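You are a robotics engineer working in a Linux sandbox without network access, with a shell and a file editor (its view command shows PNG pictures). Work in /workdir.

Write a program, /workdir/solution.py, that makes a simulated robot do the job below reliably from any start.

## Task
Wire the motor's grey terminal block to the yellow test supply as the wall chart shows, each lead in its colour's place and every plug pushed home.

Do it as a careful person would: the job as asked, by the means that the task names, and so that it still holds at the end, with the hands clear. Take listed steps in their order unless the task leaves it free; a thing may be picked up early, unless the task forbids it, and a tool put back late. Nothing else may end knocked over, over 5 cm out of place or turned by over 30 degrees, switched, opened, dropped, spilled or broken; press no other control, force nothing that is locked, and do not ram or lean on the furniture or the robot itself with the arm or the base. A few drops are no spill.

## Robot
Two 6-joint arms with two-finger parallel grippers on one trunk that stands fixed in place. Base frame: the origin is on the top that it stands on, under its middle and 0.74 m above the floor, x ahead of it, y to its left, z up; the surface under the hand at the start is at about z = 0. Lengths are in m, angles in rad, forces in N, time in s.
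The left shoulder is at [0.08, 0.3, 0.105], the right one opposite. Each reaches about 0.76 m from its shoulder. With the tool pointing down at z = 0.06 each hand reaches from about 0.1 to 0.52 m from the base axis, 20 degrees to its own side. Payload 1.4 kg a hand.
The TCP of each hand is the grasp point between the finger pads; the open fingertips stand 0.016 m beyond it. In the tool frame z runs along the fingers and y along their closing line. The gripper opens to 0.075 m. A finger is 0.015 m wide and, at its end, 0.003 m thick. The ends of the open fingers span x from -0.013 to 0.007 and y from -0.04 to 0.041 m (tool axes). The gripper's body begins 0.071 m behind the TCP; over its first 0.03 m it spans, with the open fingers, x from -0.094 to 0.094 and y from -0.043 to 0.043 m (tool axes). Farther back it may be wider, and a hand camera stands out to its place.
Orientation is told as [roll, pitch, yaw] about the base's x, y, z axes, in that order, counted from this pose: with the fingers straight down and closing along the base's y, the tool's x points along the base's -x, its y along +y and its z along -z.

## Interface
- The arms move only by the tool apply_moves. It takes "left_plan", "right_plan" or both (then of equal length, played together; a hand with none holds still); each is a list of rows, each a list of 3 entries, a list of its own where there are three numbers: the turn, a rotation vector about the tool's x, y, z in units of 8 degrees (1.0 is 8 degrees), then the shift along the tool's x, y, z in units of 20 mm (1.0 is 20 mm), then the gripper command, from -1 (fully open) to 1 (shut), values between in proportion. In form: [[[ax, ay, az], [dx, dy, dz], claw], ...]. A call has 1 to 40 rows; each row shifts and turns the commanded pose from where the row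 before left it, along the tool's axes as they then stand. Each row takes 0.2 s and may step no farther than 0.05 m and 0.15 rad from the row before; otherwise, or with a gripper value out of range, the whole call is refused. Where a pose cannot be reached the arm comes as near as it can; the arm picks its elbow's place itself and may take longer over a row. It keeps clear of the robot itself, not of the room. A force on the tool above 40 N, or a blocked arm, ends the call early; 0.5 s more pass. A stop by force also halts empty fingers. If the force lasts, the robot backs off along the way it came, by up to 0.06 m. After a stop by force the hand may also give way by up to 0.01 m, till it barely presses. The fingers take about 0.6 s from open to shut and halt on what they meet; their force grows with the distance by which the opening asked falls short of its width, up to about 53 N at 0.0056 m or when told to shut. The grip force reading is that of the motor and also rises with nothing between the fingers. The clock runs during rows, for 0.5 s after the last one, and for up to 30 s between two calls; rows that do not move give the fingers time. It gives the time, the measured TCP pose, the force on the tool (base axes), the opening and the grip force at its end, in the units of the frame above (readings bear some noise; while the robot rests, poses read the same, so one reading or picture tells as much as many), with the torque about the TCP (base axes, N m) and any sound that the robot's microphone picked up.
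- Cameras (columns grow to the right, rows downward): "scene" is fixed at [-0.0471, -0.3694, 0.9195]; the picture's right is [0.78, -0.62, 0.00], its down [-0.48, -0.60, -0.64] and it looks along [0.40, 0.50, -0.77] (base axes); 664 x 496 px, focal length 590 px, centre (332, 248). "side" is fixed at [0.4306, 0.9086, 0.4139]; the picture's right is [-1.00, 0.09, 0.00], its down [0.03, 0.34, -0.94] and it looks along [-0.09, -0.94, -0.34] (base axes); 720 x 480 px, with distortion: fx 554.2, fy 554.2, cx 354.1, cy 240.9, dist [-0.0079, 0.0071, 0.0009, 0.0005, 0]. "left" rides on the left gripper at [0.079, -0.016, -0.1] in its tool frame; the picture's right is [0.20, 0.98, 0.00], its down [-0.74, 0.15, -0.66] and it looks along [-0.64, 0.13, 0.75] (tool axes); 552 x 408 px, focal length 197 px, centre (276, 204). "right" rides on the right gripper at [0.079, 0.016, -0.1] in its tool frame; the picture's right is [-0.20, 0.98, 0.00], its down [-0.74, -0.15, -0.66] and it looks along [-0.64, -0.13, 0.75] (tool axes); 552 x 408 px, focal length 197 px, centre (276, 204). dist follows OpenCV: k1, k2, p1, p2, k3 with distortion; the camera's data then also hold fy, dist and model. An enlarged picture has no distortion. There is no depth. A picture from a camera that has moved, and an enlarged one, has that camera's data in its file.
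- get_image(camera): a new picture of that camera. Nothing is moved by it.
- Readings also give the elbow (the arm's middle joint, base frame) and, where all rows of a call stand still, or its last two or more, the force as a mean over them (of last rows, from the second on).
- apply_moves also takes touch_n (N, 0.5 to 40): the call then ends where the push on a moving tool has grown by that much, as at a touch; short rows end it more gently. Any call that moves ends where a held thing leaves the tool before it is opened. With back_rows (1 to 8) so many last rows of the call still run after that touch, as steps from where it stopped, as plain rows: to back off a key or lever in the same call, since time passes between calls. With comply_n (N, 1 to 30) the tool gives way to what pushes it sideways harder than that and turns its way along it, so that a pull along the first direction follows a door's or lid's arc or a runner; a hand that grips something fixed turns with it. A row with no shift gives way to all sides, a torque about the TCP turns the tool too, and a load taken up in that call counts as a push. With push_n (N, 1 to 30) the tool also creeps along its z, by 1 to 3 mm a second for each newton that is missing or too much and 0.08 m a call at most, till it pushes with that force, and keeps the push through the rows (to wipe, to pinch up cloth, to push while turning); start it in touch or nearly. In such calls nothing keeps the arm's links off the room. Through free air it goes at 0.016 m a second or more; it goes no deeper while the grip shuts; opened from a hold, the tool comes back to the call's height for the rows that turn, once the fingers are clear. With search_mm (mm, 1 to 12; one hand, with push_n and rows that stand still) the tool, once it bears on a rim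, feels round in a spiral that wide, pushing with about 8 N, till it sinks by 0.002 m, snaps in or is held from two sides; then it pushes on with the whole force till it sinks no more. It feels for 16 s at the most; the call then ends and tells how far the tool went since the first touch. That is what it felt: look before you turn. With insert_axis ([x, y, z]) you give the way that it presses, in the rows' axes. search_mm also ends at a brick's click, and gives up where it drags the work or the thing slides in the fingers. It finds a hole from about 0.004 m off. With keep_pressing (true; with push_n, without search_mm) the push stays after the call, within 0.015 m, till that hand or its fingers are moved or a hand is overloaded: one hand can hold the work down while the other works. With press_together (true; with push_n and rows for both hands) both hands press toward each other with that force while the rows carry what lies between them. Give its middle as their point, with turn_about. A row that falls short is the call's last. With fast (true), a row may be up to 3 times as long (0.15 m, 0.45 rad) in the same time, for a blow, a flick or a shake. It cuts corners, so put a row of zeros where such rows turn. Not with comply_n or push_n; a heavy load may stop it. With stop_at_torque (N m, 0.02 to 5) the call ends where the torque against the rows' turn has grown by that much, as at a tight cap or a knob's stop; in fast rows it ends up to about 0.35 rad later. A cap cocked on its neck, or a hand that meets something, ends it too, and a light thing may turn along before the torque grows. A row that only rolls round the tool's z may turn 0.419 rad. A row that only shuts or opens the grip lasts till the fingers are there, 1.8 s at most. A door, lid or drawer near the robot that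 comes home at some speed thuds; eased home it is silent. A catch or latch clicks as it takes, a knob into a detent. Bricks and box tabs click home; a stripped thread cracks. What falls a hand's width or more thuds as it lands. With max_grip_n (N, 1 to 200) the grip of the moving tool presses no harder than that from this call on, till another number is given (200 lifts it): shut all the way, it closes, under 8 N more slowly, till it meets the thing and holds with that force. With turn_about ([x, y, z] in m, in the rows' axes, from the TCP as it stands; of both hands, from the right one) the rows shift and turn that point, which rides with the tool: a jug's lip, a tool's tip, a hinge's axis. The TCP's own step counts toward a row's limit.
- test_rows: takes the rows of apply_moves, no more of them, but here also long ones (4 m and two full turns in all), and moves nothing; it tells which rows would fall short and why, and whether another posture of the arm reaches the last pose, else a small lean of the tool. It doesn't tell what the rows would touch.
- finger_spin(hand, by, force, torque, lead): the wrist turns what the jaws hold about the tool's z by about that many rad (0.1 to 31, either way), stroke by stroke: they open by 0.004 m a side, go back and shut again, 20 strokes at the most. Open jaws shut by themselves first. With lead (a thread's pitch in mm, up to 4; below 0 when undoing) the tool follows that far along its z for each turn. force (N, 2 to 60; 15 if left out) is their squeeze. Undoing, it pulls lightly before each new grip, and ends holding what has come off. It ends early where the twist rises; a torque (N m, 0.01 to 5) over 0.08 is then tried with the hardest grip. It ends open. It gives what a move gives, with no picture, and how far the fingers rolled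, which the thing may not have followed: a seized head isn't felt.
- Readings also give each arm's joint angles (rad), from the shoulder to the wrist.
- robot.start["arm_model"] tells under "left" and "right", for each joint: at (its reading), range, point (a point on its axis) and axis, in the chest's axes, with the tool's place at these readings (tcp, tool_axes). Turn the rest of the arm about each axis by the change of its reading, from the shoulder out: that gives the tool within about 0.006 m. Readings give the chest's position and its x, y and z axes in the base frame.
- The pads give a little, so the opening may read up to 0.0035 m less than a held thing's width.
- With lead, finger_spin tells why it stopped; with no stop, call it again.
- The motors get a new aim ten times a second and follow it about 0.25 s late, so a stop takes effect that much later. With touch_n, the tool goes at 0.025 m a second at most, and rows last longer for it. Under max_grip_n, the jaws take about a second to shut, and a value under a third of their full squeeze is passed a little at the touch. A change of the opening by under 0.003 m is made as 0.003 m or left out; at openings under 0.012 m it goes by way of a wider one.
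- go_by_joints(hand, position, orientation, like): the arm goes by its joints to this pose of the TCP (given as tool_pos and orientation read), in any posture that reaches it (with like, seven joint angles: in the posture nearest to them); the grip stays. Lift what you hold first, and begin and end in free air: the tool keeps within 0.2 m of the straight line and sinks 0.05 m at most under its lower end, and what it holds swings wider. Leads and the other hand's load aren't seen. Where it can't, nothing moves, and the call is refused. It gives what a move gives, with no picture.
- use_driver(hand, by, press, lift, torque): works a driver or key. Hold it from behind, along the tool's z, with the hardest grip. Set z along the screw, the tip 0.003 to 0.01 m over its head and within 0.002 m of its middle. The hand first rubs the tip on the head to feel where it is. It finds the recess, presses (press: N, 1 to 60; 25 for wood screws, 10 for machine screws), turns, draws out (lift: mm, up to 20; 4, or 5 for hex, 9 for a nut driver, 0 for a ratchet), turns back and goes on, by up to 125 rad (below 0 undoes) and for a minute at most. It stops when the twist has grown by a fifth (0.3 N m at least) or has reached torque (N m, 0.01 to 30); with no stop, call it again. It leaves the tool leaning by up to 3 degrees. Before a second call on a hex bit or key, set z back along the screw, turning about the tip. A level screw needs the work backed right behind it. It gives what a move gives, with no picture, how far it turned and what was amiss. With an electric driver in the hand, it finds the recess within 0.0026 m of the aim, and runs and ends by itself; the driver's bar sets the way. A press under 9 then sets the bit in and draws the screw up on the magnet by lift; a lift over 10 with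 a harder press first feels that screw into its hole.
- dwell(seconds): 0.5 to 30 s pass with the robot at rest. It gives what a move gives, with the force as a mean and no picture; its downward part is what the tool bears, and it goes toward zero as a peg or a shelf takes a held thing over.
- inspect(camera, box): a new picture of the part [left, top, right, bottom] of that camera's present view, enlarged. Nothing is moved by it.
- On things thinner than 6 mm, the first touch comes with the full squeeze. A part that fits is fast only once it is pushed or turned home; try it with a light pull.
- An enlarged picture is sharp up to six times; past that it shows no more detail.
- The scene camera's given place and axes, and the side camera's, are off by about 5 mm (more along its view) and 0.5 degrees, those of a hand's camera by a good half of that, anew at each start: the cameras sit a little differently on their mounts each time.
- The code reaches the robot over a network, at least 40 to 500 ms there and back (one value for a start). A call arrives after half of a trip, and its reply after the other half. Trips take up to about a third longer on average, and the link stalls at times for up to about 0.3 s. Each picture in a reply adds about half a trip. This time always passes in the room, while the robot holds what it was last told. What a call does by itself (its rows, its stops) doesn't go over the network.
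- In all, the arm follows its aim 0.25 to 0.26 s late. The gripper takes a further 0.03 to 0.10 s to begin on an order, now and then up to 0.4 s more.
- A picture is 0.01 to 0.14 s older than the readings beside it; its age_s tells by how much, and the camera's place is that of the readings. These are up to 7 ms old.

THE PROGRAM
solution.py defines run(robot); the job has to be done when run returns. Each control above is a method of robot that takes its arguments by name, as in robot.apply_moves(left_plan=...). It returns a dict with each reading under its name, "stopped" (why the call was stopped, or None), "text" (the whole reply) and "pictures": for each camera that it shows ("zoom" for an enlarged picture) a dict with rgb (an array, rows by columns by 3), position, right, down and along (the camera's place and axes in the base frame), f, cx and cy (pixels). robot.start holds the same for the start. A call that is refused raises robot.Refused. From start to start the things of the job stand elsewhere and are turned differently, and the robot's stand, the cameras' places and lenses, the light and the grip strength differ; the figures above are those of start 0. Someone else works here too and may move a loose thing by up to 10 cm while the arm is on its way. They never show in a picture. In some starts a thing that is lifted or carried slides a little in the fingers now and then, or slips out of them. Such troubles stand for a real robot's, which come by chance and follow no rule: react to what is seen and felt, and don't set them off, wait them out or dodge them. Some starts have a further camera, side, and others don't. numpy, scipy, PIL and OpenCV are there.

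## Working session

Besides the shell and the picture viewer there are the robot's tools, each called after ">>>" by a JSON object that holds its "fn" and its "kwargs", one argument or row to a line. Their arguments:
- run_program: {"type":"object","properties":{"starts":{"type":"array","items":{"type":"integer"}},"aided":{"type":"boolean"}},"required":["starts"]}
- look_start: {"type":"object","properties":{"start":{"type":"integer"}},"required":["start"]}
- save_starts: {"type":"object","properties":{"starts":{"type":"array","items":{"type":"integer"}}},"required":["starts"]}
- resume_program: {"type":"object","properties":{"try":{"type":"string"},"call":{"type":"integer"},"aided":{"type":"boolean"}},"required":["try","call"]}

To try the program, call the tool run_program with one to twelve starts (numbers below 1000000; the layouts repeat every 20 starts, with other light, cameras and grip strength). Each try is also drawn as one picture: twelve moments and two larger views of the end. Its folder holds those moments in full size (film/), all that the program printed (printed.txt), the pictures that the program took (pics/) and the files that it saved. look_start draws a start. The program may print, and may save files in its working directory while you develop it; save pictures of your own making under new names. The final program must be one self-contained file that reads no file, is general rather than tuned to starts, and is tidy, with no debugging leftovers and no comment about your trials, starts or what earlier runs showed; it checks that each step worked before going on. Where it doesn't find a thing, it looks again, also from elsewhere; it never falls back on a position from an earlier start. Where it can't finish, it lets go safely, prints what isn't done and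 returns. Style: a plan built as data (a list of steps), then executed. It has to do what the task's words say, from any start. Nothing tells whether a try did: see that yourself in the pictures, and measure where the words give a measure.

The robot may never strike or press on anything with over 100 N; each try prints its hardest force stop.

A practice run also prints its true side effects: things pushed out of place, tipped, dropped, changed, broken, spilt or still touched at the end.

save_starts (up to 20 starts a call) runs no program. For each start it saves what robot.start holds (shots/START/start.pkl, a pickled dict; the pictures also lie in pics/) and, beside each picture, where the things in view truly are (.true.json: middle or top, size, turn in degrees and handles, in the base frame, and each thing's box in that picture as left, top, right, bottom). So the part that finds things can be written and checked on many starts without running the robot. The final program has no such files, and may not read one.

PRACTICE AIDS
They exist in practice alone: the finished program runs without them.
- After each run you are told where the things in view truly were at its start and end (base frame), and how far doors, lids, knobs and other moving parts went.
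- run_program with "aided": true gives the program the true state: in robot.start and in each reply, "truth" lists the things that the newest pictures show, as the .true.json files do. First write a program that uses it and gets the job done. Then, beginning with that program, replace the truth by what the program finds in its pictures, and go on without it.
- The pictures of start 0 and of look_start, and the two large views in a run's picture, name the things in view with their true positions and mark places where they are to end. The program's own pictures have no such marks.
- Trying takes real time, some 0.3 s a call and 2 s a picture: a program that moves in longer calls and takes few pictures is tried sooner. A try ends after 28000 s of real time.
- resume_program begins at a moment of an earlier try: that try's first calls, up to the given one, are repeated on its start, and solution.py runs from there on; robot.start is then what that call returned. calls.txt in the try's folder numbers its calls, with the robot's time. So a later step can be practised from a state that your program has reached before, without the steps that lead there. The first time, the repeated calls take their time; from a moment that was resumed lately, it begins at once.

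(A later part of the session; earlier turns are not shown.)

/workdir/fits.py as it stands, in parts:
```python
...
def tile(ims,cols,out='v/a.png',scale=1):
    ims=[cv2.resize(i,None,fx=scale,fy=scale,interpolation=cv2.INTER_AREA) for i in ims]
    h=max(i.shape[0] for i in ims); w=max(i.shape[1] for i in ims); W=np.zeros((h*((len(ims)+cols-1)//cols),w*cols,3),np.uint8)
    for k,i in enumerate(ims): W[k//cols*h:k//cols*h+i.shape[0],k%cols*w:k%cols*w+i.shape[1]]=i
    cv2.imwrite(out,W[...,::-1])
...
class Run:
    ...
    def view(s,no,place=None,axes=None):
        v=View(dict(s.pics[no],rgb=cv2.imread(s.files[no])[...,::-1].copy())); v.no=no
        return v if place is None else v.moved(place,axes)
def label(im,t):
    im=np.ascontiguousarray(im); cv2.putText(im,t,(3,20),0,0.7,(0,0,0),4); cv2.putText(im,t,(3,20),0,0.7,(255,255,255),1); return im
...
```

View /workdir/runs/022_start39/film.png

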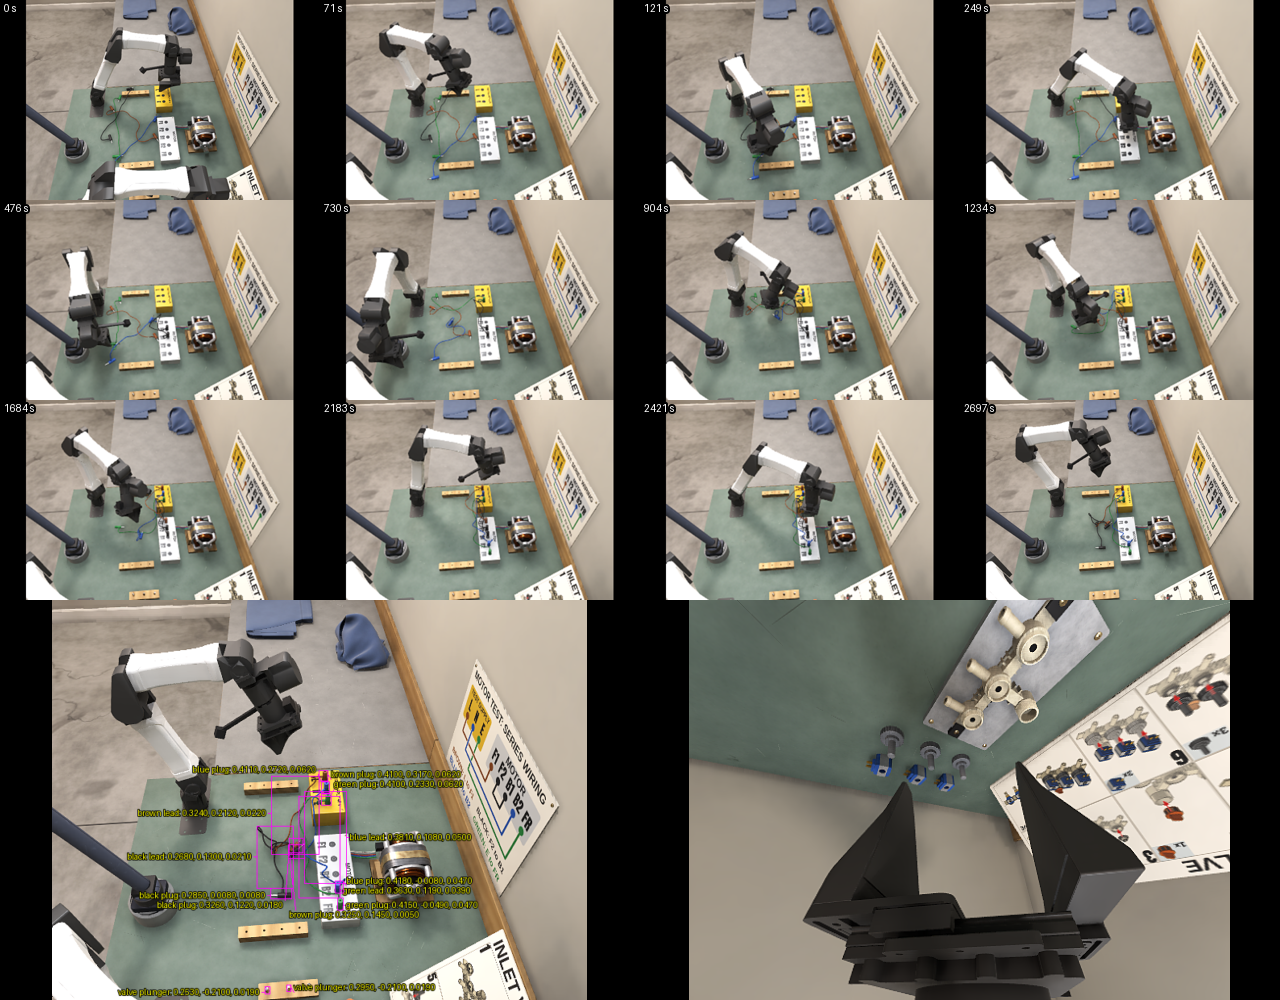

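```bash
cd /workdir; awk -F'[[ ]' '($2>=432 && $2<=470) || ($2>=1070 && $2<=1200)' runs/022_start39/dev.txt | cut -c1-330
```

```text
[432 t624 p116] DONE E
[432 t624 p116] > wire (blue N)
[432 t624 p116]  > examine (blue [ 0.1634 -0.1326  0.0047])
[439 t642 p119]   fit_plug ((V116 V117 V118) (. . .) [ 0.1634 -0.1326  0.0047]) -> (Plug([ 163. -133.    6.] ax[ 0.94 -0.34  0.  ] boss[0.3 0.9 0. ]) 0 0.004019914) 
[439 t642 p119]  > examine (blue [0.3504 0.1595 0.0078])
[446 t658 p122]   fit_plug ((V119 V120 V121) (. . .) [0.3504 0.1595 0.0078]) -> (Plug([328. 155.   9.] ax[ 0.45  0.89 -0.12] boss[ 0.9 -0.5 -0.2]) 0.8541 0.97435725) 
[446 t658 p122]  examine  -> Find(Plug([328. 155.   6.] ax[ 0.45  0.89 -0.  ] boss[ 0.9 -0.5 -0.2]) Grasp(c2.18 o0.026 t-90)) 
[446 t658 p122]  > pick (blue Find(Plug([328. 155.   6.] ax[ 0.45  0.89 -0.  ] boss[ 0.9 -0.5 -0.2]) Grasp(c2.18 o0.026 t-90)))
[450 t667 p123]   refit_plug (V122 . Plug([328. 155.   6.] ax[ 0.45  0.89 -0.  ] boss[ 0.9 -0.5 -0.2])) -> (Plug([329. 154.   6.] ax[0.42 0.91 0.  ] boss[ 0.9 -0.4 -0.2]) 0.9475208) 
[451 t669 p123]    settle () -> None bias [ 7.  7. -3. -0. -3. -9.] off [-2.  2.  2. -6.  0. -5.]
[452 t670 p123]    trim () -> False at [ 0.4 -0.8 25.2]
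[456 t675 p123]    trim () -> True at [-0.2 -1.2  6.3]
[458 t678 p123]   close_on ([-0.3911  0.2175  2.0292  0.8948  0.      1.5261]) -> 0.0123 
[460 t681 p123]  > turn_upright (N)
[461 t681 p124]   fit_held ((V123) (.) .) -> (Held(a-91.5 rear[-2.9  0.3 11.7] tip[-51.9   2.   10.5]) 0.664) 
[461 t681 p124]   > pivot (0.2793)
[461 t681 p124]    plan_pivot at [0.22 0.32] in [-0.  1.]
[462 t686 p124]   ! apply_moves ['stopped in row 9 (left hand): the force on the tool passed its limit at 50 N (the readings are from after the stop); the commanded pose is now the measured one']
[463 t687 p124]    TROUBLE in pivot the arm stopped: stopped in row 9 (left hand): the force on the tool passed its limit at 50 N (the readings are from after the stop); the commanded pose is now the measured one
[463 t687 p124] > recover (False)
[464 t688 p124]  > lay_down ()
[469 t697 p124]  lay_down  -> [0.2139 0.1291 0.    ] 
[469 t697 p124] > wire (blue N)
[469 t697 p124]  > examine (blue [0.2139 0.1291 0.0064])
[1077 t1601 p300]   fit_held ((V299) (.) .) -> (Held(a15.2 rear[-3.6  0.4  8.6] tip[ 9.2  0.3 55.8]) 0.796) 
[1077 t1601 p300]  > insert (B2)
[1081 t1612 p300]   settle () -> None bias [  4.  18. -13.  24.   3.  -0.] off [1. 3. 4. 0. 3. 2.]
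[1082 t1612 p301]   fit_held ((V300) (.) .) -> (Held(a15.1 rear[-3.4  0.4  8.2] tip[ 9.4  0.3 55.5]) 0.7377) 
[1083 t1612 p302]   fit_socket (V301 [ 0.4022 -0.013   0.0392] 0.006) -> ([ 0.4011 -0.0129  0.0392] 1.0) 
[1084 t1616 p302]   settle () -> None bias [  2.  23. -12.  22.   3.  -3.] off [-2.  4.  1. -2.  0. -2.]
[1085 t1616 p303]   fit_held ((V300 V302) (. .) .) -> (Held(a15.1 rear[-3.4  0.5  8.2] tip[ 9.4  0.2 55.5]) 0.7514) 
[1086 t1616 p304]   fit_socket (V303 [ 0.4011 -0.0129  0.0392] 0.006) -> ([ 0.4016 -0.0134  0.0392] 1.0) 
[1087 t1616 p305]   covered ([ 0.4016 -0.0134  0.0392]) -> False 
[1087 t1616 p305]   > seek ([ 0.4016 -0.0134  0.0392])
[1088 t1618 p305]    trim () -> False at [ 0.9 -1.8 17.8]
[1090 t1621 p305]    nod () -> None at [403.1 -15.3   0.6]
[1091 t1621 p306]    fit_held ((V300 V302 V305) (. . .) .) -> (Held(a15.1 rear[-3.3  0.5  8.2] tip[ 9.4  0.2 55.5]) 0.7401) 
[1091 t1621 p306]    > peck ([ 0.4016 -0.0134  0.0392] 0.0033 [0. 0. 0.])
[1092 t1621 p307]     fit_socket (V306 [ 0.4016 -0.0134  0.0392] 0.006) -> ([ 0.4014 -0.0123  0.0392] 0.998447) 
[1099 t1628 p307]     trim () -> True at [ 1.  -0.7 10.8]
[1100 t1628 p308]     fit_socket (V307 [ 0.4014 -0.0123  0.0392] 0.006) -> ([ 0.4017 -0.0131  0.0392] 1.0) 
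[1102 t1630 p308]     trim () -> True at [ 1.4 -1.  11.4]
[1103 t1632 p308]     nod () -> None at [404.6 -15.1   5.8]
[1104 t1633 p308]     press (8 0) -> False tip [ -2.3   1.4 -10.1] F [-4.5, 5.3, -0.4]
[1105 t1635 p308]     press (13 0) -> False tip [ -2.2   1.6 -16.4] F [2.4, -2.2, 10.2]
[1106 t1637 p308]     press (17 0) -> False tip [ -2.6   1.7 -18.7] F [-1.5, 1.6, 12.1]
[1107 t1638 p308]     press (20 0) -> False tip [ -2.7   1.7 -20.5] F [-3.0, 2.7, 15.1]
[1108 t1639 p308]     press (24 0) -> False tip [ -2.6   2.  -22. ] F [-2.5, 2.7, 19.2]
[1109 t1640 p308]   ! apply_moves ['heard: snap', 'stopped in row 3 (left hand): the force on the tool passed its limit at 40 N (the readings are from after the stop); the commanded pose is now the measured one']
[1110 t1641 p308]      TROUBLE in press the arm stopped: stopped in row 3 (left hand): the force on the tool passed its limit at 40 N (the readings are from after the stop); the commanded pose is now the measured one
[1110 t1641 p308] > recover (False)
[1111 t1643 p308]   ! apply_moves ['heard: pop']
[1111 t1643 p308]  > lay_down ()
[1116 t1650 p308]  lay_down  -> [0.254 0.033 0.   ] 
[1116 t1650 p308] > wire (blue B2)
[1116 t1650 p308]  > examine (blue [0.254  0.033  0.0064])
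[1123 t1663 p311]   fit_plug ((V308 V309 V310) (. . .) [0.254  0.033  0.0064]) -> (Plug([271.  58.  21.] ax[-0.34  0.12  0.93] boss[-0.  -1.   0.1]) 0.6056 0.014232039) 
[1132 t1682 p315]   fit_plug ((V311 V312 V313 V314) (. . . .) [0.271  0.0584 0.0205]) -> (Plug([278.  65.   9.] ax[0.28 0.96 0.01] boss[-1.   0.3  0. ]) 0.8079 0.7664586) 
[1132 t1682 p315]  examine  -> Find(Plug([278.  65.   6.] ax[0.28 0.96 0.  ] boss[-1.   0.3  0. ]) Grasp(c5.26 o0.021 t-90)) 
[1132 t1682 p315]  > survey ()
[1158 t1715 p331] {'brown': [[55, 448]], 'blue': [[280, 64]], 'black': [], 'green': [[166, 125]]}
[1158 t1715 p331]  > examine (blue [0.2799 0.0645 0.0045])
[1165 t1733 p334]   fit_plug ((V331 V332 V333) (. . .) [0.2799 0.0645 0.0045]) -> (Plug([277.  66.   9.] ax[ 0.25  0.97 -0.04] boss[-0.6  0.2  0.8]) 0.8423 1.0754548) 
[1165 t1733 p334]  examine  -> Find(Plug([277.  66.   6.] ax[ 0.25  0.97 -0.  ] boss[-0.6  0.2  0.8]) None) 
[1165 t1733 p334]  > fetch (blue (Find(Plug([277.  66.   6.] ax[ 0.25  0.97 -0.  ] boss[-0.6  0.2  0.8]) None)))
[1165 t1733 p334]   > plan_pinch (blue [0.292 0.124 0.004])
[1174 t1744 p338]   plan_pinch  -> Grasp(c0.17 o0.020 t-90) 
[1179 t1758 p338]    settle () -> None bias [ 1. -1.  2. -0. -1. -0.] off [-1. -7.  3. -3. -1.  1.]
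[1180 t1759 p338]    trim () -> False at [ 0.2 -0.5 27.2]
[1184 t1764 p338]    trim () -> True at [ 0.4 -0.6  5.1]
[1186 t1767 p338]   close_on ([-0.5055  0.1659  2.0922  0.8834  0.      1.365 ]) -> 0.0024 
[1187 t1770 p338]   > lay_down (0.05926)
[1192 t1778 p338]   lay_down  -> [0.2461 0.1648 0.    ] 
[1192 t1778 p338] > wire (green FR)
[1192 t1778 p338]  > examine (green [0.1657 0.1253 0.0064])
[1199 t1790 p341]   fit_plug ((V338 V339 V340) (. . .) [0.1657 0.1253 0.0064]) -> (Plug([163. 126.  10.] ax[ 0.97 -0.23  0.02] boss[-0.2 -1.   0. ]) 0.9043 1.9141004) 
[1199 t1790 p341]  examine  -> Find(Plug([163. 126.   6.] ax[ 0.97 -0.23  0.  ] boss[-0.2 -1.   0. ]) Grasp(c0.46 o0.026 t75)) 
[1199 t1790 p341]  > pick (green Find(Plug([163. 126.   6.] ax[ 0.97 -0.23  0.  ] boss[-0.2 -1.   0. ]) Grasp(c0.46 o0.026 t75)))
```

```bash
cd /workdir; grep -n "pop\|thud" runs/022_start*/dev.txt | cut -c1-200; awk -F'[[ ]' '($2>=1273)' runs/022_start39/dev.txt | grep -v "trim\|nod \|settle\|fit_held\|fit_socket" | cut -c1-250
```

```text
runs/022_start39/dev.txt:509:[1111 t1643 p308]   ! apply_moves ['heard: pop']
runs/022_start39/dev.txt:723:[1658 t2484 p485]   ! apply_moves ['heard: pop, pop']
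runs/022_start39/dev.txt:758:[1783 t2687 p537]   ! apply_moves ['heard: pop']
[1273 t1894 p352] DONE FR
[1273 t1894 p352] > wire (blue B2)
[1273 t1894 p352]  > examine (blue [0.2461 0.1648 0.0064])
[1280 t1907 p355]   fit_plug ((V352 V353 V354) (. . .) [0.2461 0.1648 0.0064]) -> (Plug([230. 170.   9.] ax[0.87 0.49 0.03] boss[-0.3  0.6  0.8]) 0.87 0.42086872) 
[1289 t1924 p359]   fit_plug ((V355 V356 V357 V358) (. . . .) [0.2299 0.1696 0.0095]) -> (Plug([230. 169.   9.] ax[0.87 0.5  0.01] boss[-0.3  0.6  0.8]) 0.8707 0.704373) 
[1289 t1924 p359]  examine  -> Find(Plug([230. 169.   6.] ax[0.87 0.5  0.  ] boss[-0.3  0.6  0.8]) Grasp(c4.70 o0.021 t90)) 
[1289 t1924 p359]  > survey ()
[1315 t1958 p375] {'brown': [[55, 446]], 'blue': [[231, 169]], 'black': [[440, 172]], 'green': []}
[1315 t1958 p375]  > examine (blue [0.2312 0.1688 0.0059])
[1322 t1973 p378]   fit_plug ((V375 V376 V377) (. . .) [0.2312 0.1688 0.0059]) -> (Plug([230. 169.   9.] ax[0.88 0.48 0.  ] boss[-0.4  0.7  0.6]) 0.8612 0.75941485) 
[1322 t1973 p378]  examine  -> Find(Plug([230. 169.   6.] ax[0.88 0.48 0.  ] boss[-0.4  0.7  0.6]) Grasp(c5.98 o0.021 t-90)) 
[1322 t1973 p378]  > pick (blue Find(Plug([230. 169.   6.] ax[0.88 0.48 0.  ] boss[-0.4  0.7  0.6]) Grasp(c5.98 o0.021 t-90)))
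[1326 t1981 p379]   refit_plug (V378 . Plug([230. 169.   6.] ax[0.88 0.48 0.  ] boss[-0.4  0.7  0.6])) -> (Plug([231. 171.   6.] ax[0.87 0.49 0.  ] boss[-0.4  0.7  0.6]) 0.89505994) 
[1336 t1996 p379]   close_on ([-0.6266  0.2361  2.0558  1.1683  0.1451  1.1572]) -> 0.0123 
[1338 t1999 p379]  > turn_upright (B2)
[1339 t1999 p380]   > pivot (0.2793)
[1339 t1999 p380]    plan_pivot at [0.22 0.32] in [-0.  1.]
[1342 t2006 p380]    loosen () -> None 8.2
[1357 t2024 p381]   > pivot (0.4887)
[1357 t2024 p381]    plan_pivot at [ 0.32 -0.07] in [ 0. -1.]
[1360 t2034 p381]    loosen () -> None 8.2
[1375 t2051 p382]  > insert (B2)
[1385 t2065 p387]   covered ([ 0.4025 -0.0121  0.0392]) -> True 
[1385 t2065 p387]   > sweep ([ 0.4025 -0.0121  0.0392] 0)
[1403 t2089 p392]   covered ([ 0.4009 -0.0131  0.0392]) -> True 
[1403 t2089 p392]   > sweep ([ 0.4009 -0.0131  0.0392] 2.3)
[1421 t2115 p397]   covered ([ 0.4017 -0.0127  0.0392]) -> True 
[1421 t2115 p397]   > sweep ([ 0.4017 -0.0127  0.0392] -0.8)
[1437 t2137 p401]   > seek ([ 0.4018 -0.0122  0.0392])
[1444 t2146 p402]    > peck ([ 0.4018 -0.0122  0.0392] 0.0033 [0. 0. 0.])
[1459 t2160 p404]     press (8 0) -> False tip [-2.4  0.5 -9.9] F [-1.2, 3.0, 3.3]
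[1460 t2162 p404]     press (13 0) -> False tip [ -2.7  -0.1 -17.1] F [2.0, -2.0, 10.1]
[1461 t2164 p404]   ! apply_moves ['heard: snap']
[1461 t2164 p404]     press (17 0) -> True tip [ -3.9   0.7 -24. ] F [0.1, -2.3, 14.6]
[1462 t2165 p404]     press (22) -> False tip [ -5.7   0.7 -26.2] F [-0.5, 0.1, 20.6]
[1463 t2167 p404]     press (15) -> False tip [ -3.9  -0.7 -24.2] F [-0.3, -0.9, 14.5]
[1464 t2169 p404]     press (6) -> False tip [ -1.5   0.5 -21.9] F [-2.4, 1.3, 5.1]
[1465 t2171 p404]     press (0) -> False tip [ -0.9   0.7 -20.5] F [0.5, -0.1, -0.8]
[1466 t2172 p404]     press (-3) -> False tip [ -0.1   0.9 -19.5] F [-0.8, -0.7, -2.4]
[1467 t2173 p404]     press (0) -> False tip [ -0.5   0.9 -20.1] F [-0.1, 1.1, -1.8]
[1468 t2174 p404]    peck  -> (True [-0.0005 -0.0001 -0.0164]) 
[1468 t2174 p404]   seek  -> True 
[1471 t2178 p404] DONE B2
[1471 t2178 p404] > check (L)
[1476 t2186 p406]   fit_standing ((V404 V405) (. .) [0.4023 0.3174 0.0694]) -> (-0.0005312 0.8491) 
[1476 t2186 p406]  stands_home (brown L 0.5) -> True 
[1476 t2186 p406] > check (N)
[1481 t2192 p408]   fit_standing ((V406 V407) (. .) [0.4025 0.2754 0.0694]) -> (-0.001599 0.8484) 
[1481 t2192 p408]  stands_home (blue N 0.5) -> True 
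[1481 t2192 p408] > check (E)
[1486 t2200 p410]   fit_standing ((V408 V409) (. .) [0.4028 0.2334 0.0694]) -> (-0.0001692 0.8943) 
[1486 t2200 p410]  stands_home (green E 0.5) -> True 
[1486 t2200 p410] > check (F1)
[1491 t2208 p412]   fit_standing ((V410 V411) (. .) [0.4023 0.113  0.0547]) -> (-0.002695 0.8761) 
[1491 t2208 p412]  stands_home (brown F1 0.5) -> True 
[1491 t2208 p412] > check (F2)
[1496 t2216 p414]   fit_standing ((V412 V413) (. .) [0.4023 0.071  0.0547]) -> (-0.002119 0.7265) 
[1496 t2216 p414]  stands_home (black F2 0.5) -> True 
[1496 t2216 p414] > check (B1)
[1501 t2222 p416]   fit_standing ((V414 V415) (. .) [0.4022 0.029  0.0547]) -> (0.009442 0.6471) 
[1501 t2222 p416]  stands_home (black B1 0.5) -> False 
[1506 t2230 p418]   fit_standing ((V416 V417) (. .) [0.4022 0.029  0.0547]) -> (0.008323 0.5948) 
[1506 t2230 p418]  stands_home (black B1 0.9) -> False 
[1506 t2230 p418] > check (B2)
[1511 t2238 p420]   fit_standing ((V418 V419) (. .) [ 0.4022 -0.013   0.0547]) -> (-0.002752 0.8525) 
[1511 t2238 p420]  stands_home (blue B2 0.5) -> True 
[1511 t2238 p420] > check (FR)
[1516 t2244 p422]   fit_standing ((V420 V421) (. .) [ 0.4022 -0.055   0.0547]) -> (-0.002566 0.8919) 
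[1516 t2244 p422]  stands_home (green FR 0.5) -> True 
[1516 t2244 p422] > wire (black B1)
[1516 t2244 p422]  > examine (black [0.4022 0.029  0.0592])
[1523 t2256 p425]   fit_plug ((V422 V423 V424) (. . .) [0.4022 0.029  0.0592]) -> (Plug([404.  31.  63.] ax[ 0.06 -0.03 -1.  ] boss[-0.5  0.9 -0.1]) 0.6429 0.4616021) 
[1532 t2275 p429]   fit_plug ((V425 V426 V427 V428) (. . . .) [0.4041 0.0312 0.0634]) -> (Plug([403.  30.  65.] ax[ 0.01 -0.14 -0.99] boss[-0.7 -0.7  0.1]) 0.6573 0.33044678) 
[1532 t2275 p429]  > survey ()
[1558 t2308 p445] {'brown': [[56, 448]], 'blue': [], 'black': [], 'green': []}
[1558 t2308 p445]  > fetch (black ())
[1558 t2308 p445]   > plan_pinch (black [0.44  0.168 0.004])
[1567 t2329 p449]   > plan_pinch (black [0.316 0.128 0.004])
[1576 t2345 p453]   > plan_pinch (black [0.356 0.128 0.004])
[1585 t2363 p457]   TROUBLE in fetch the cord cannot be taken
[1585 t2363 p457] > recover (False)
[1588 t2367 p457] > wire (black B1)
[1588 t2367 p457]  > survey ()
[1614 t2400 p473] {'brown': [[55, 449]], 'blue': [], 'black': [], 'green': []}
[1614 t2400 p473]  > fetch (black ())
[1614 t2400 p473]   > plan_pinch (black [0.44  0.168 0.004])
[1623 t2421 p477]   > plan_pinch (black [0.316 0.132 0.004])
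[1632 t2437 p481]   > plan_pinch (black [0.364 0.144 0.004])
[1641 t2455 p485]   plan_pinch  -> Grasp(c4.41 o0.020 t128) 
[1656 t2478 p485]   close_on ([-0.1943  0.3589  1.7474  1.1012 -0.6713 -1.9584]) -> 0.0042 
[1657 t2481 p485]   > lay_down (0.21)
[1658 t2484 p485]   ! apply_moves ['heard: pop, pop']
[1662 t2490 p485]   lay_down  -> [0.2865 0.1354 0.    ] 
[1662 t2490 p485] > wire (black B1)
[1662 t2490 p485]  > examine (black [0.2865 0.1354 0.0064])
[1669 t2499 p488]   fit_plug ((V485 V486 V487) (. . .) [0.2865 0.1354 0.0064]) -> (Plug([292. 104.  38.] ax[-0.03  0.03 -1.  ] boss[-0.  1.  0.]) 0.4283 0.07005334) 
[1669 t2499 p488]  > survey ()
[1695 t2532 p504] {'brown': [[308, 142], [306, 124], [56, 448]], 'blue': [], 'black': [[338, 119], [327, 103]], 'green': []}
[1695 t2532 p504]  > examine (black [0.3377 0.1192 0.0047])
[1702 t2549 p507]   fit_plug ((V504 V505 V506) (. . .) [0.3377 0.1192 0.0047]) -> (Plug([337. 116.  12.] ax[0.56 0.78 0.28] boss[-0.8  0.6  0. ]) 0.7714 2.1878421) 
[1702 t2549 p507]  examine  -> Find(Plug([337. 116.  12.] ax[0.56 0.78 0.28] boss[-0.8  0.6  0. ]) None) 
[1702 t2549 p507]  > fetch (black (Find(Plug([337. 116.  12.] ax[0.56 0.78 0.28] boss[-0.8  0.6  0. ]) None)))
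[1702 t2549 p507]   > plan_pinch (black [0.28  0.16  0.004])
[1711 t2564 p511]   plan_pinch  -> Grasp(c0.78 o0.020 t90) 
[1720 t2580 p511]   close_on ([-0.6332  0.2145  1.9289  0.9981  0.     -0.3505]) -> 0 
[1720 t2580 p511]   TROUBLE in fetch the lead is not between the fingers
[1720 t2580 p511] > recover (False)
[1723 t2584 p511] > wire (black B1)
[1723 t2584 p511]  > examine (black [0.3377 0.1192 0.0047])
[1730 t2597 p514]   fit_plug ((V511 V512 V513) (. . .) [0.3377 0.1192 0.0047]) -> (Plug([337. 115.  11.] ax[0.56 0.78 0.29] boss[-0.8  0.6  0. ]) 0.7751 2.0782928) 
[1730 t2597 p514]  examine  -> Find(Plug([337. 115.  11.] ax[0.56 0.78 0.29] boss[-0.8  0.6  0. ]) None) 
[1730 t2597 p514]  > survey ()
[1756 t2630 p530] {'brown': [[307, 138], [55, 447]], 'blue': [], 'black': [[337, 118]], 'green': []}
[1756 t2630 p530]  > examine (black [0.3372 0.1177 0.0049])
[1763 t2648 p533]   fit_plug ((V530 V531 V532) (. . .) [0.3372 0.1177 0.0049]) -> (Plug([337. 116.  11.] ax[0.56 0.77 0.31] boss[-0.8  0.6  0. ]) 0.7724 2.1733174) 
[1763 t2648 p533]  examine  -> Find(Plug([337. 116.  11.] ax[0.56 0.77 0.31] boss[-0.8  0.6  0. ]) None) 
[1763 t2648 p533]  > fetch (black (Find(Plug([337. 116.  11.] ax[0.56 0.77 0.31] boss[-0.8  0.6  0. ]) None)))
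[1763 t2648 p533]   > plan_pinch (black [0.308 0.076 0.004])
[1772 t2665 p537]   plan_pinch  -> Grasp(c0.87 o0.020 t90) 
[1782 t2684 p537]   close_on ([-0.5932  0.3588  1.7144  1.0684  0.      0.6586]) -> 0.0024 
[1783 t2687 p537]   ! apply_moves ['heard: pop']
[1783 t2687 p537]   > lay_down (0.06012)
[1788 t2695 p537]   lay_down  -> [0.1952 0.1139 0.    ] 
[1788 t2695 p537] > withdraw ()
[1789 t2697 p537] END {'go_by_joints': 26.60955834388733, 'dwell': 1.7142815589904785, 'get_image': 2.0107908248901367, 'apply_moves': 3511.842360019684, 'inspect': 555.8296036720276} 4179.502340555191 88.525823826
```

```bash
cd /workdir; cat fits.py; cat mont.py; cat src/d_plug.py
```

```text
"""draw logged fits: python3 fits.py run kinds [from to]"""
import sys,pickle,harness,cv2,numpy as np
from solution import *
def tile(ims,cols,out='v/a.png',scale=1):
    ims=[cv2.resize(i,None,fx=scale,fy=scale,interpolation=cv2.INTER_AREA) for i in ims]
    h=max(i.shape[0] for i in ims); w=max(i.shape[1] for i in ims); W=np.zeros((h*((len(ims)+cols-1)//cols),w*cols,3),np.uint8)
    for k,i in enumerate(ims): W[k//cols*h:k//cols*h+i.shape[0],k%cols*w:k%cols*w+i.shape[1]]=i
    cv2.imwrite(out,W[...,::-1])
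def dots(im,v,P,c=(255,0,255)):
    for u in v.project(np.atleast_2d(P)): cv2.circle(im,tuple(int(np.clip(x,-999,2000)*8) for x in u),9,c,-1,cv2.LINE_AA,3)
def draw(v,p):
    im=v.rgb.copy()
    for e in (flanks(v.place,p.along(0),p.along(BODY_LENGTH),BODY_RADIUS,9),cap(v.place,p.along(0),-p.axis,BODY_RADIUS,7),cap(v.place,p.along(BODY_LENGTH),p.axis,BODY_RADIUS,7),flanks(v.place,p.along(.039),p.along(.046),PIN_RADIUS,3),cap(v.place,p.tip(),p.axis,TIP_RADIUS,3)): dots(im,v,e[0])
    if p.boss is not None: dots(im,v,p.outlet())
    return im
class Run:
    def __init__(s,run):
        s.calls=harness.load(run); s.files=harness.pic_files(run,s.calls); s.pics=[c[2]['pictures']['zoom'] for c in s.calls if c[0]=='inspect']; s.fits=[]
        with open(run+'/fits.pkl','rb') as f:
            while 1:
                try: s.fits.append(pickle.load(f))
                except EOFError: break
    def view(s,no,place=None,axes=None):
        v=View(dict(s.pics[no],rgb=cv2.imread(s.files[no])[...,::-1].copy())); v.no=no
        return v if place is None else v.moved(place,axes)
def label(im,t):
    im=np.ascontiguousarray(im); cv2.putText(im,t,(3,20),0,0.7,(0,0,0),4); cv2.putText(im,t,(3,20),0,0.7,(255,255,255),1); return im
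if __name__=='__main__':
    ims=[]; lo,hi=(int(sys.argv[3]),int(sys.argv[4])) if len(sys.argv)>3 else (0,9999)
    for run in sys.argv[1].split(','):
      R=Run(run)
      if sys.argv[2]=='pics': ims+=[label(R.view(k).rgb,str(k)) for k in range(lo,min(hi+1,len(R.pics)))]
      for name,vs,r,q in R.fits:
        if name in sys.argv[2].split(',') and lo<=vs[-1][0]<=hi:
            v=R.view(*vs[-1])
            if name=='fit_socket': im=v.rgb.copy(); dots(im,v,r+DISC_RADIUS*level(np.arange(16)*np.pi/8))
            else: im=draw(v,Plug(*r))
            ims.append(label(im[:,110:-110],'%d %.2f'%(v.no,q)))
    n=len(ims); w=ims[0].shape[1]; sc=min(1,(1800*1100/(n*w*408))**.5); tile(ims,int(1800/(w*sc)),scale=sc)
import sys
from PIL import Image, ImageDraw
def montage(files,out,cols=2,scale=1.0):
    ims=[Image.open(f).convert('RGB') for f in files]
    ims=[i.resize((int(i.width*scale),int(i.height*scale)),Image.LANCZOS) if scale!=1 else i for i in ims]
    w=max(i.width for i in ims); h=max(i.height for i in ims)
    W=Image.new('RGB',(cols*w,h*((len(ims)+cols-1)//cols)))
    d=ImageDraw.Draw(W)
    for k,i in enumerate(ims):
        W.paste(i,((k%cols)*w,(k//cols)*h))
        d.text(((k%cols)*w+3,(k//cols)*h+3),files[k].split('/')[-1],fill=(255,0,255))
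    W.save(out)
if __name__=='__main__':
    montage(sys.argv[4:],sys.argv[1],int(sys.argv[2]),float(sys.argv[3]))
# ---------------------------------------------------------------------------- colours and plugs

COLOURS = ('brown', 'blue', 'black', 'green')
PAD = np.array([-0.001, 0, 0.0095])  # where the fingers press on a plug, in the tool frame
HOLD = 0.005  # how far that is from the plug's rear


def tints(rgb):
    """The logarithms of green over red, of green over blue, and of the brightness."""
    red, green, blue = np.log(np.moveaxis(blur(rgb, 0.8), -1, 0) + 6)
    return stack(green - red, green - blue, (red + green + blue) / 3)


def ramp(value, low, high):
    return np.clip((value - low) / (high - low), 0, 1).astype(np.float32)


def paint(view, white, scale):
    """For each colour of lead, and for wood, how surely each pixel shows it (0 to 1)."""
    a, b, light = np.moveaxis(tints(view.rgb) - np.r_[white, 0].astype(np.float32), -1, 0)
    size = int(0.024 * scale) | 1
    dark = cv2.morphologyEx(light, cv2.MORPH_CLOSE, np.ones((size, size), np.uint8)) - light
    return {
        'brown': np.minimum(ramp(-a - 0.5 * b, 0.07, 0.16), ramp(-a, 0.1, 0.28)),
        'blue': ramp(-b, 0.08, 0.42),
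        'green': np.minimum(ramp(a, 0.25, 0.55), ramp(b, 0.1, 0.3)),
        'black': np.minimum(ramp(dark - 2.5 * (a + b), -0.1, 0.4) * ramp(dark, 0.15, 0.4),
                            ramp(np.hypot(a, b), 0.28, 0.16)),
        'wood': np.min([ramp(-a - 0.5 * b, 0.16, 0.09), ramp(b, 0.15, 0.27), ramp(b, 0.95, 0.8),
                        ramp(a, 0.02, -0.06)], 0)}


class Plug:
    """One pose of a plug, or many: the middle of its body, and the ways to its pin and to its cord."""

    def __init__(self, middle, axis, boss):
        self.middle, self.axis, self.boss = middle, axis, boss

    @classmethod
    def at(cls, x):
        """From a place, a heading, a dip and a roll."""
        axes = turn(2, x[..., 3]) @ turn(1, x[..., 4]) @ turn(0, x[..., 5])
        return cls(x[..., :3], axes[..., 0], axes[..., 1])

    def along(self, distance):
        """The point on the axis so far from the rear."""
        return self.middle + (distance - BODY_LENGTH / 2) * self.axis

    def tip(self):
        return self.along(BODY_LENGTH + PIN_LENGTH)

    def outlet(self):
        return self.along(BOSS_FROM_REAR) + BOSS_REACH * self.boss

    def covers(self, view, points):
        """Which of the points the view shows on the plug or at its edge."""
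        body = self.along(np.linspace(0.003, BODY_LENGTH - 0.003, 9)[:, None])
        spots = np.vstack([body, self.outlet() - np.outer((0, 0.004, 0.008), self.boss)])
        radii = np.r_[[BODY_RADIUS + 0.003] * 9, [BOSS_RADIUS + 0.0025] * 3]
        gaps = np.cross(unit(points - view.place)[:, None], spots - view.place)
        return (np.linalg.norm(gaps, axis=2) < radii).any(1)


def flanks(eye, start, end, radius, count=6):
    """Points on a cylinder's two straight edges as the eye sees them, and the outward ways there."""
    side = unit(np.cross(end - start, start - eye))[..., None, :]
    line = start[..., None, :] + np.linspace(0, 1, count)[:, None] * (end - start)[..., None, :]
    ways = side * np.repeat([1, -1], count)[:, None]
    return np.concatenate([line, line], -2) + radius * ways, ways


def cap(eye, middle, outward, radius, count=5, width=0.8):
    """Points on the outline of a cylinder's end as the eye sees it, and the outward ways there."""
    sight = unit(middle - eye)
    slant = dot(sight, outward)[..., None]
    side = unit(np.cross(outward, sight))
    near, ahead = np.sign(slant) * np.cross(outward, side), unit(outward - slant * sight)
    across = np.linspace(-width, width, count)[:, None]
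    bulge = np.sqrt(1 - across ** 2)
    points = middle[..., None, :] + radius * (across * side[..., None, :] + bulge * near[..., None, :])
    return points, unit(across * (np.abs(slant) * side)[..., None, :] + bulge * ahead[..., None, :])


def contrast(view, image, edge, step):
    """The image's values just inside an edge less those just outside."""
    points, ways = edge
    inner, outer = (sample(image, view.project(points + shift * ways), np.nan) for shift in (-step, step))
    return np.nan_to_num(inner - outer)


def body_score(view, mask, plug):
    rear, front = plug.along(0), plug.along(BODY_LENGTH)
    edges = (flanks(view.place, plug.along(0.002), plug.along(BODY_LENGTH - 0.002), BODY_RADIUS),
             cap(view.place, rear, -plug.axis, BODY_RADIUS), cap(view.place, front, plug.axis, BODY_RADIUS))
    inside = flanks(view.place, plug.along(0.004), plug.along(BODY_LENGTH - 0.004), 0.4 * BODY_RADIUS, 4)[0]
    steps = np.concatenate([contrast(view, mask, edge, 0.0016) for edge in edges], -1)
    return 0.7 * steps.mean(-1) + 0.3 * sample(mask, view.project(inside)).mean(-1)


def boss_score(view, mask, plug):
    edge = flanks(view.place, plug.outlet() - 0.006 * plug.boss, plug.outlet(), BOSS_RADIUS, 3)
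    sides = contrast(view, mask, edge, 0.0016)
    return np.minimum(sides[..., :3], sides[..., 3:]).mean(-1)


def end_marks(view, plug):
    """How clearly a pin shows before the body, and how clearly ribs show on its rear."""
    image = np.log(blur(view.rgb, 0.0003 * view.scale(plug.middle)) + 15)
    side = unit(np.cross(plug.axis, plug.middle - view.place))
    offsets = np.linspace(-0.005, 0.005, 21)[:, None, None] * side
    pin = plug.along(np.linspace(BODY_LENGTH + 0.004, BODY_LENGTH + 0.015, 12)[:, None])
    across = np.median(sample(image, view.project(pin + offsets)), axis=1)
    shine = np.minimum(*(np.linalg.norm(across[5:-5] - ground, axis=1) for ground in across[[0, -1]])).max()
    ribs = plug.along(np.linspace(0.002, 0.013, 45)[:, None]) + BODY_RADIUS * np.cross(side, plug.axis)
    along = sample(image, view.project(ribs + 0.4 * offsets)).mean((0, 2))
    return shine, np.median(np.abs(along[5:-5] - (along[:-10] + along[10:]) / 2))


def fit_plug(views, masks, guess):
    """The plug that the masks show near the guess, how well it fits, and how sure its pin's end is."""
    masks = [blur(mask, 0.0007 * view.scale(guess)) for view, mask in zip(views, masks)]
    doubt = 1 if len(views) == 1 else 0.25

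    def body(x):
        plug = Plug.at(x)
        low = x[..., 2] - BODY_LENGTH / 2 * np.abs(np.sin(x[..., 4])) - BODY_RADIUS * np.abs(np.cos(x[..., 4]))
        unlikely = (40 * np.maximum(-0.002 - low, 0) + doubt * 8 * np.clip(low - 0.003, 0, 0.01)
                    + doubt * 0.2 * np.minimum(np.abs(plug.axis[..., 2]), 0.5))
        return np.mean([body_score(view, mask, plug) for view, mask in zip(views, masks)], 0) - unlikely

    x, y, z = grid(*[np.arange(-0.03, 0.0301, 0.003)] * 2, np.arange(BODY_RADIUS, max(0.066, guess[2] + 0.02), 0.005))
    places = stack(guess[0] + x, guess[1] + y, z)
    thick = np.min([sample(blur(mask, 0.004 * view.scale(guess)), view.project(places))
                    for view, mask in zip(views, masks)], 0)
    places = places[np.argsort(2 * np.hypot(x, y) + 3 * doubt * z - thick)[:40]]
    index, angle, dip = grid(np.arange(len(places)), np.radians(np.arange(0, 180, 20)), np.radians([0, -35, 35, 75]))
    best, quality = search(body, np.c_[places[index], angle, dip, 0 * dip], [0.003, 0.003, 0.003, 0.2, 0.15, 0])
    choices = []
    for x in (best, best * [1, 1, 1, 1, -1, 1] + [0, 0, 0, np.pi, 0, 0]):
        rolled = x + np.outer(np.radians(np.arange(0, 360, 10)), np.eye(6)[5])
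        plugs = Plug.at(rolled)
        bosses = np.mean([boss_score(view, mask, plugs) for view, mask in zip(views, masks)], 0)
        bosses -= plugs.outlet()[:, 2] < -0.002
        plug = Plug.at(rolled[np.argmax(bosses)])
        shine, ribs = np.mean([end_marks(view, plug) for view in views], 0)
        choices.append((bosses.max() + 0.6 * shine + 6 * ribs, plug))
    (worse, _), (better, plug) = sorted(choices, key=lambda choice: choice[0])
    return plug, quality, better - worse


def refit_plug(view, mask, plug):
    """The plug as one more view shows it, shifted and turned on the level, and how well it fits."""
    mask = blur(mask, 0.0007 * view.scale(plug.middle))

    def moved(x):
        spin = turn(2, x[..., 2])
        return Plug(plug.middle + x * [1, 1, 0], apply(spin, plug.axis), apply(spin, plug.boss))

    def score(x):
        return body_score(view, mask, moved(x)) + 0.2 * boss_score(view, mask, moved(x))

    across = np.arange(-0.008, 0.0081, 0.002)
    best, quality = search(score, stack(*grid(across, across, 0.0)), [0.001, 0.001, 0.05])
    return moved(best), quality


def lumps(view, mask, height, least, most):
    """The places where the mask shows something whose half width lies in this range."""
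    depth = cv2.distanceTransform(np.uint8(blur(mask, 1.0) > 0.45), cv2.DIST_L2, 5)
    depth = blur(depth, 1.5)
    rows, columns = np.nonzero((depth > 2) & (depth >= cv2.dilate(depth, np.ones((15, 15), np.uint8))))
    points = view.at_height(stack(columns, rows).astype(float), height)
    half = depth[rows, columns] / view.scale(points)
    return points[(half > least) & (half < most)]


def hull(views, masks, middle, reach):
    """The points in the space around the middle that the masks cover in all views."""
    across = np.arange(-reach, reach, 0.002)
    points = stack(*grid(across + middle[0], across + middle[1], np.arange(0.002, 0.07, 0.002)))
    values = np.array([sample(blur(mask, 1.5), view.project(points)) for view, mask in zip(views, masks)])
    return points[((values > 0.7).sum(0) >= 2) & (values > 0.4).all(0)]


def held_plug(x):
    """A plug in the tool frame, from its tilt in the fingers' plane, two shifts, the hold and a skew."""
    tilt, shift, aside, hold, skew = np.moveaxis(x, -1, 0)
    axis = unit(stack(np.sin(tilt), skew, np.cos(tilt)))
    middle = PAD + stack(shift * np.cos(tilt), aside, -shift * np.sin(tilt))
    return Plug(middle + (BODY_LENGTH / 2 - hold)[..., None] * axis, axis, None)


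def edge_field(view):
    """For each pixel, how clearly an edge runs there, as a vector with twice the angle of its normal."""
    down, right = np.gradient(np.log(blur(view.rgb, 0.9) + 12), axis=(0, 1))
    field = stack(dot(right, right) - dot(down, down), 2 * dot(right, down))
    strength = np.linalg.norm(field, axis=-1) ** 0.5 + 1e-6
    nearby = cv2.dilate(strength, np.ones((5, 5))) + 2 * np.median(strength)
    return field / (strength * nearby)[..., None]


def edge_match(view, field, edge):
    """How well each set of points lies on edges that run across their outward ways."""
    points, ways = edge
    pixels = view.project(points)
    x, y = np.moveaxis(unit(view.project(points + 0.001 * ways) - pixels), -1, 0)
    return np.maximum(dot(sample(field, pixels), stack(x * x - y * y, 2 * x * y)), 0).mean(-1)


def fit_held(views, masks, tilts):
    """The plug between the fingers, near one of these tilts, and how well it fits the views (tool frame)."""
    view, eye = views[0], views[0].place
    mask, sharp = blur(np.mean(masks, 0), 2), np.mean([edge_field(one) for one in views], 0)

    def score(x, field):
        plug, odd = held_plug(x), (x[:, 1:] - [0, 0, HOLD, 0]) / [0.002, 0.001, 0.004, 0.06]
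        rear, front = plug.along(0), plug.along(BODY_LENGTH)
        brow, sides = cap(eye, front, plug.axis, BODY_RADIUS, 8), flanks(eye, plug.along(0.02), front, BODY_RADIUS, 4)
        core = plug.middle[:, None] + np.linspace(-0.012, 0.012, 5)[:, None] * plug.axis[:, None]
        open_rear = dot(unit(rear - eye), plug.axis) > 0.15
        parts = [(0.16, brow), (0.14, sides), (0.14, cap(eye, rear, -plug.axis, REAR_RADIUS, 5, 0.6)),
                 (0.05 * open_rear, cap(eye, rear, plug.axis, REAR_HOLE, 4)),
                 (0.05 * open_rear, cap(eye, rear, -plug.axis, REAR_HOLE, 4)),
                 (0.14, flanks(eye, plug.along(0.039), plug.along(0.0455), PIN_RADIUS, 4)),
                 (0.06, flanks(eye, plug.along(0.047), plug.along(0.048), 0.0016, 2)),
                 (0.1, cap(eye, plug.tip(), plug.axis, TIP_RADIUS, 3, 0.6)),
                 (-0.08, flanks(eye, plug.along(0.051), plug.along(0.052), 0.0018, 2))]
        return (sum(weight * edge_match(view, field, edge) for weight, edge in parts) - 0.004 * dot(odd, odd)
                + 0.1 * sample(mask, view.project(core)).mean(-1)
                + 0.08 * sum(contrast(view, mask, edge, 0.0012).mean(-1) for edge in (brow, sides)))

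    def brow_of(x):
        plug = held_plug(x)
        return cap(eye, plug.along(BODY_LENGTH), plug.axis, BODY_RADIUS, 3)[0][:, 1]

    soft, fine = 1.6 * blur(sharp, 2), [0.015, 0.0005, 0.0003, 0.0005, 0.02]
    tilt, shift, hold = grid(tilts, np.arange(-0.003, 0.0031, 0.001), np.arange(0.001, 0.012, 0.001))
    rough = search(lambda x: score(x, soft), stack(tilt, shift, 0.0005, hold, 0.0), 2 * np.array(fine))[0]
    # The body's front edge is sure: swing the plug about it, and slide it along the line of sight.
    swing, slide = grid(np.arange(-0.3, 0.3, 0.012), np.arange(-0.08, 0.08, 0.005))
    x, brow = rough + np.outer(swing, np.eye(5)[0]), brow_of(rough[None])
    x[:, 1:4] += apply(turn(1, -x[:, 0]), brow + slide[:, None] * (brow - eye) - brow_of(x)) * [1, 1, -1]
    best, quality = search(lambda x: score(x, sharp), search(lambda x: score(x, soft), x, fine, rounds=4)[:1], fine, rounds=10)
    return held_plug(best), quality


def fit_socket(view, guess, reach):
    """The middle of the socket's dark disc near the guess, and how clear its rim is."""
    image = np.log(blur(view.rgb[..., :2].mean(2), 0.0002 * view.scale(guess)) + 15)
    ways = level(np.linspace(0, 2 * np.pi, 48, endpoint=False))

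    def score(x):
        rim = stack(x[:, 0], x[:, 1], guess[2])[:, None] + DISC_RADIUS * ways
        return np.clip(-contrast(view, image, (rim, ways), 0.0005), -0.3, 1).mean(-1)

    across = np.arange(-reach, reach, 0.0007)
    best, quality = search(score, guess[:2] + stack(*grid(across, across)), [0.0005, 0.0005], rounds=5, size=100)
    return np.r_[best, guess[2]], quality


def fit_standing(views, masks, middle):
    """How much higher than with its middle here an upright plug shows, and how well it fits."""
    masks = [blur(mask, 0.0007 * view.scale(middle)) for view, mask in zip(views, masks)]

    def score(x):
        plug = Plug(middle + x, -UP + 0 * x, None)
        return np.mean([body_score(view, mask, plug) for view, mask in zip(views, masks)], 0) - 20 * np.hypot(x[:, 0], x[:, 1])

    best, quality = search(score, stack(0.0, 0.0, np.arange(-0.003, PIN_LENGTH, 0.001)), [0.001] * 3)
    return best[2], quality
```

```bash
cd /workdir; python3 - <<'E'
from fits import *
R=Run('runs/022_start39')
ims=[label(R.view(k).rgb,str(k)) for k in (414,415,416,417,422,424,425,428)]
tile(ims,4,scale=0.8)
E
```

```text
(no output)
```

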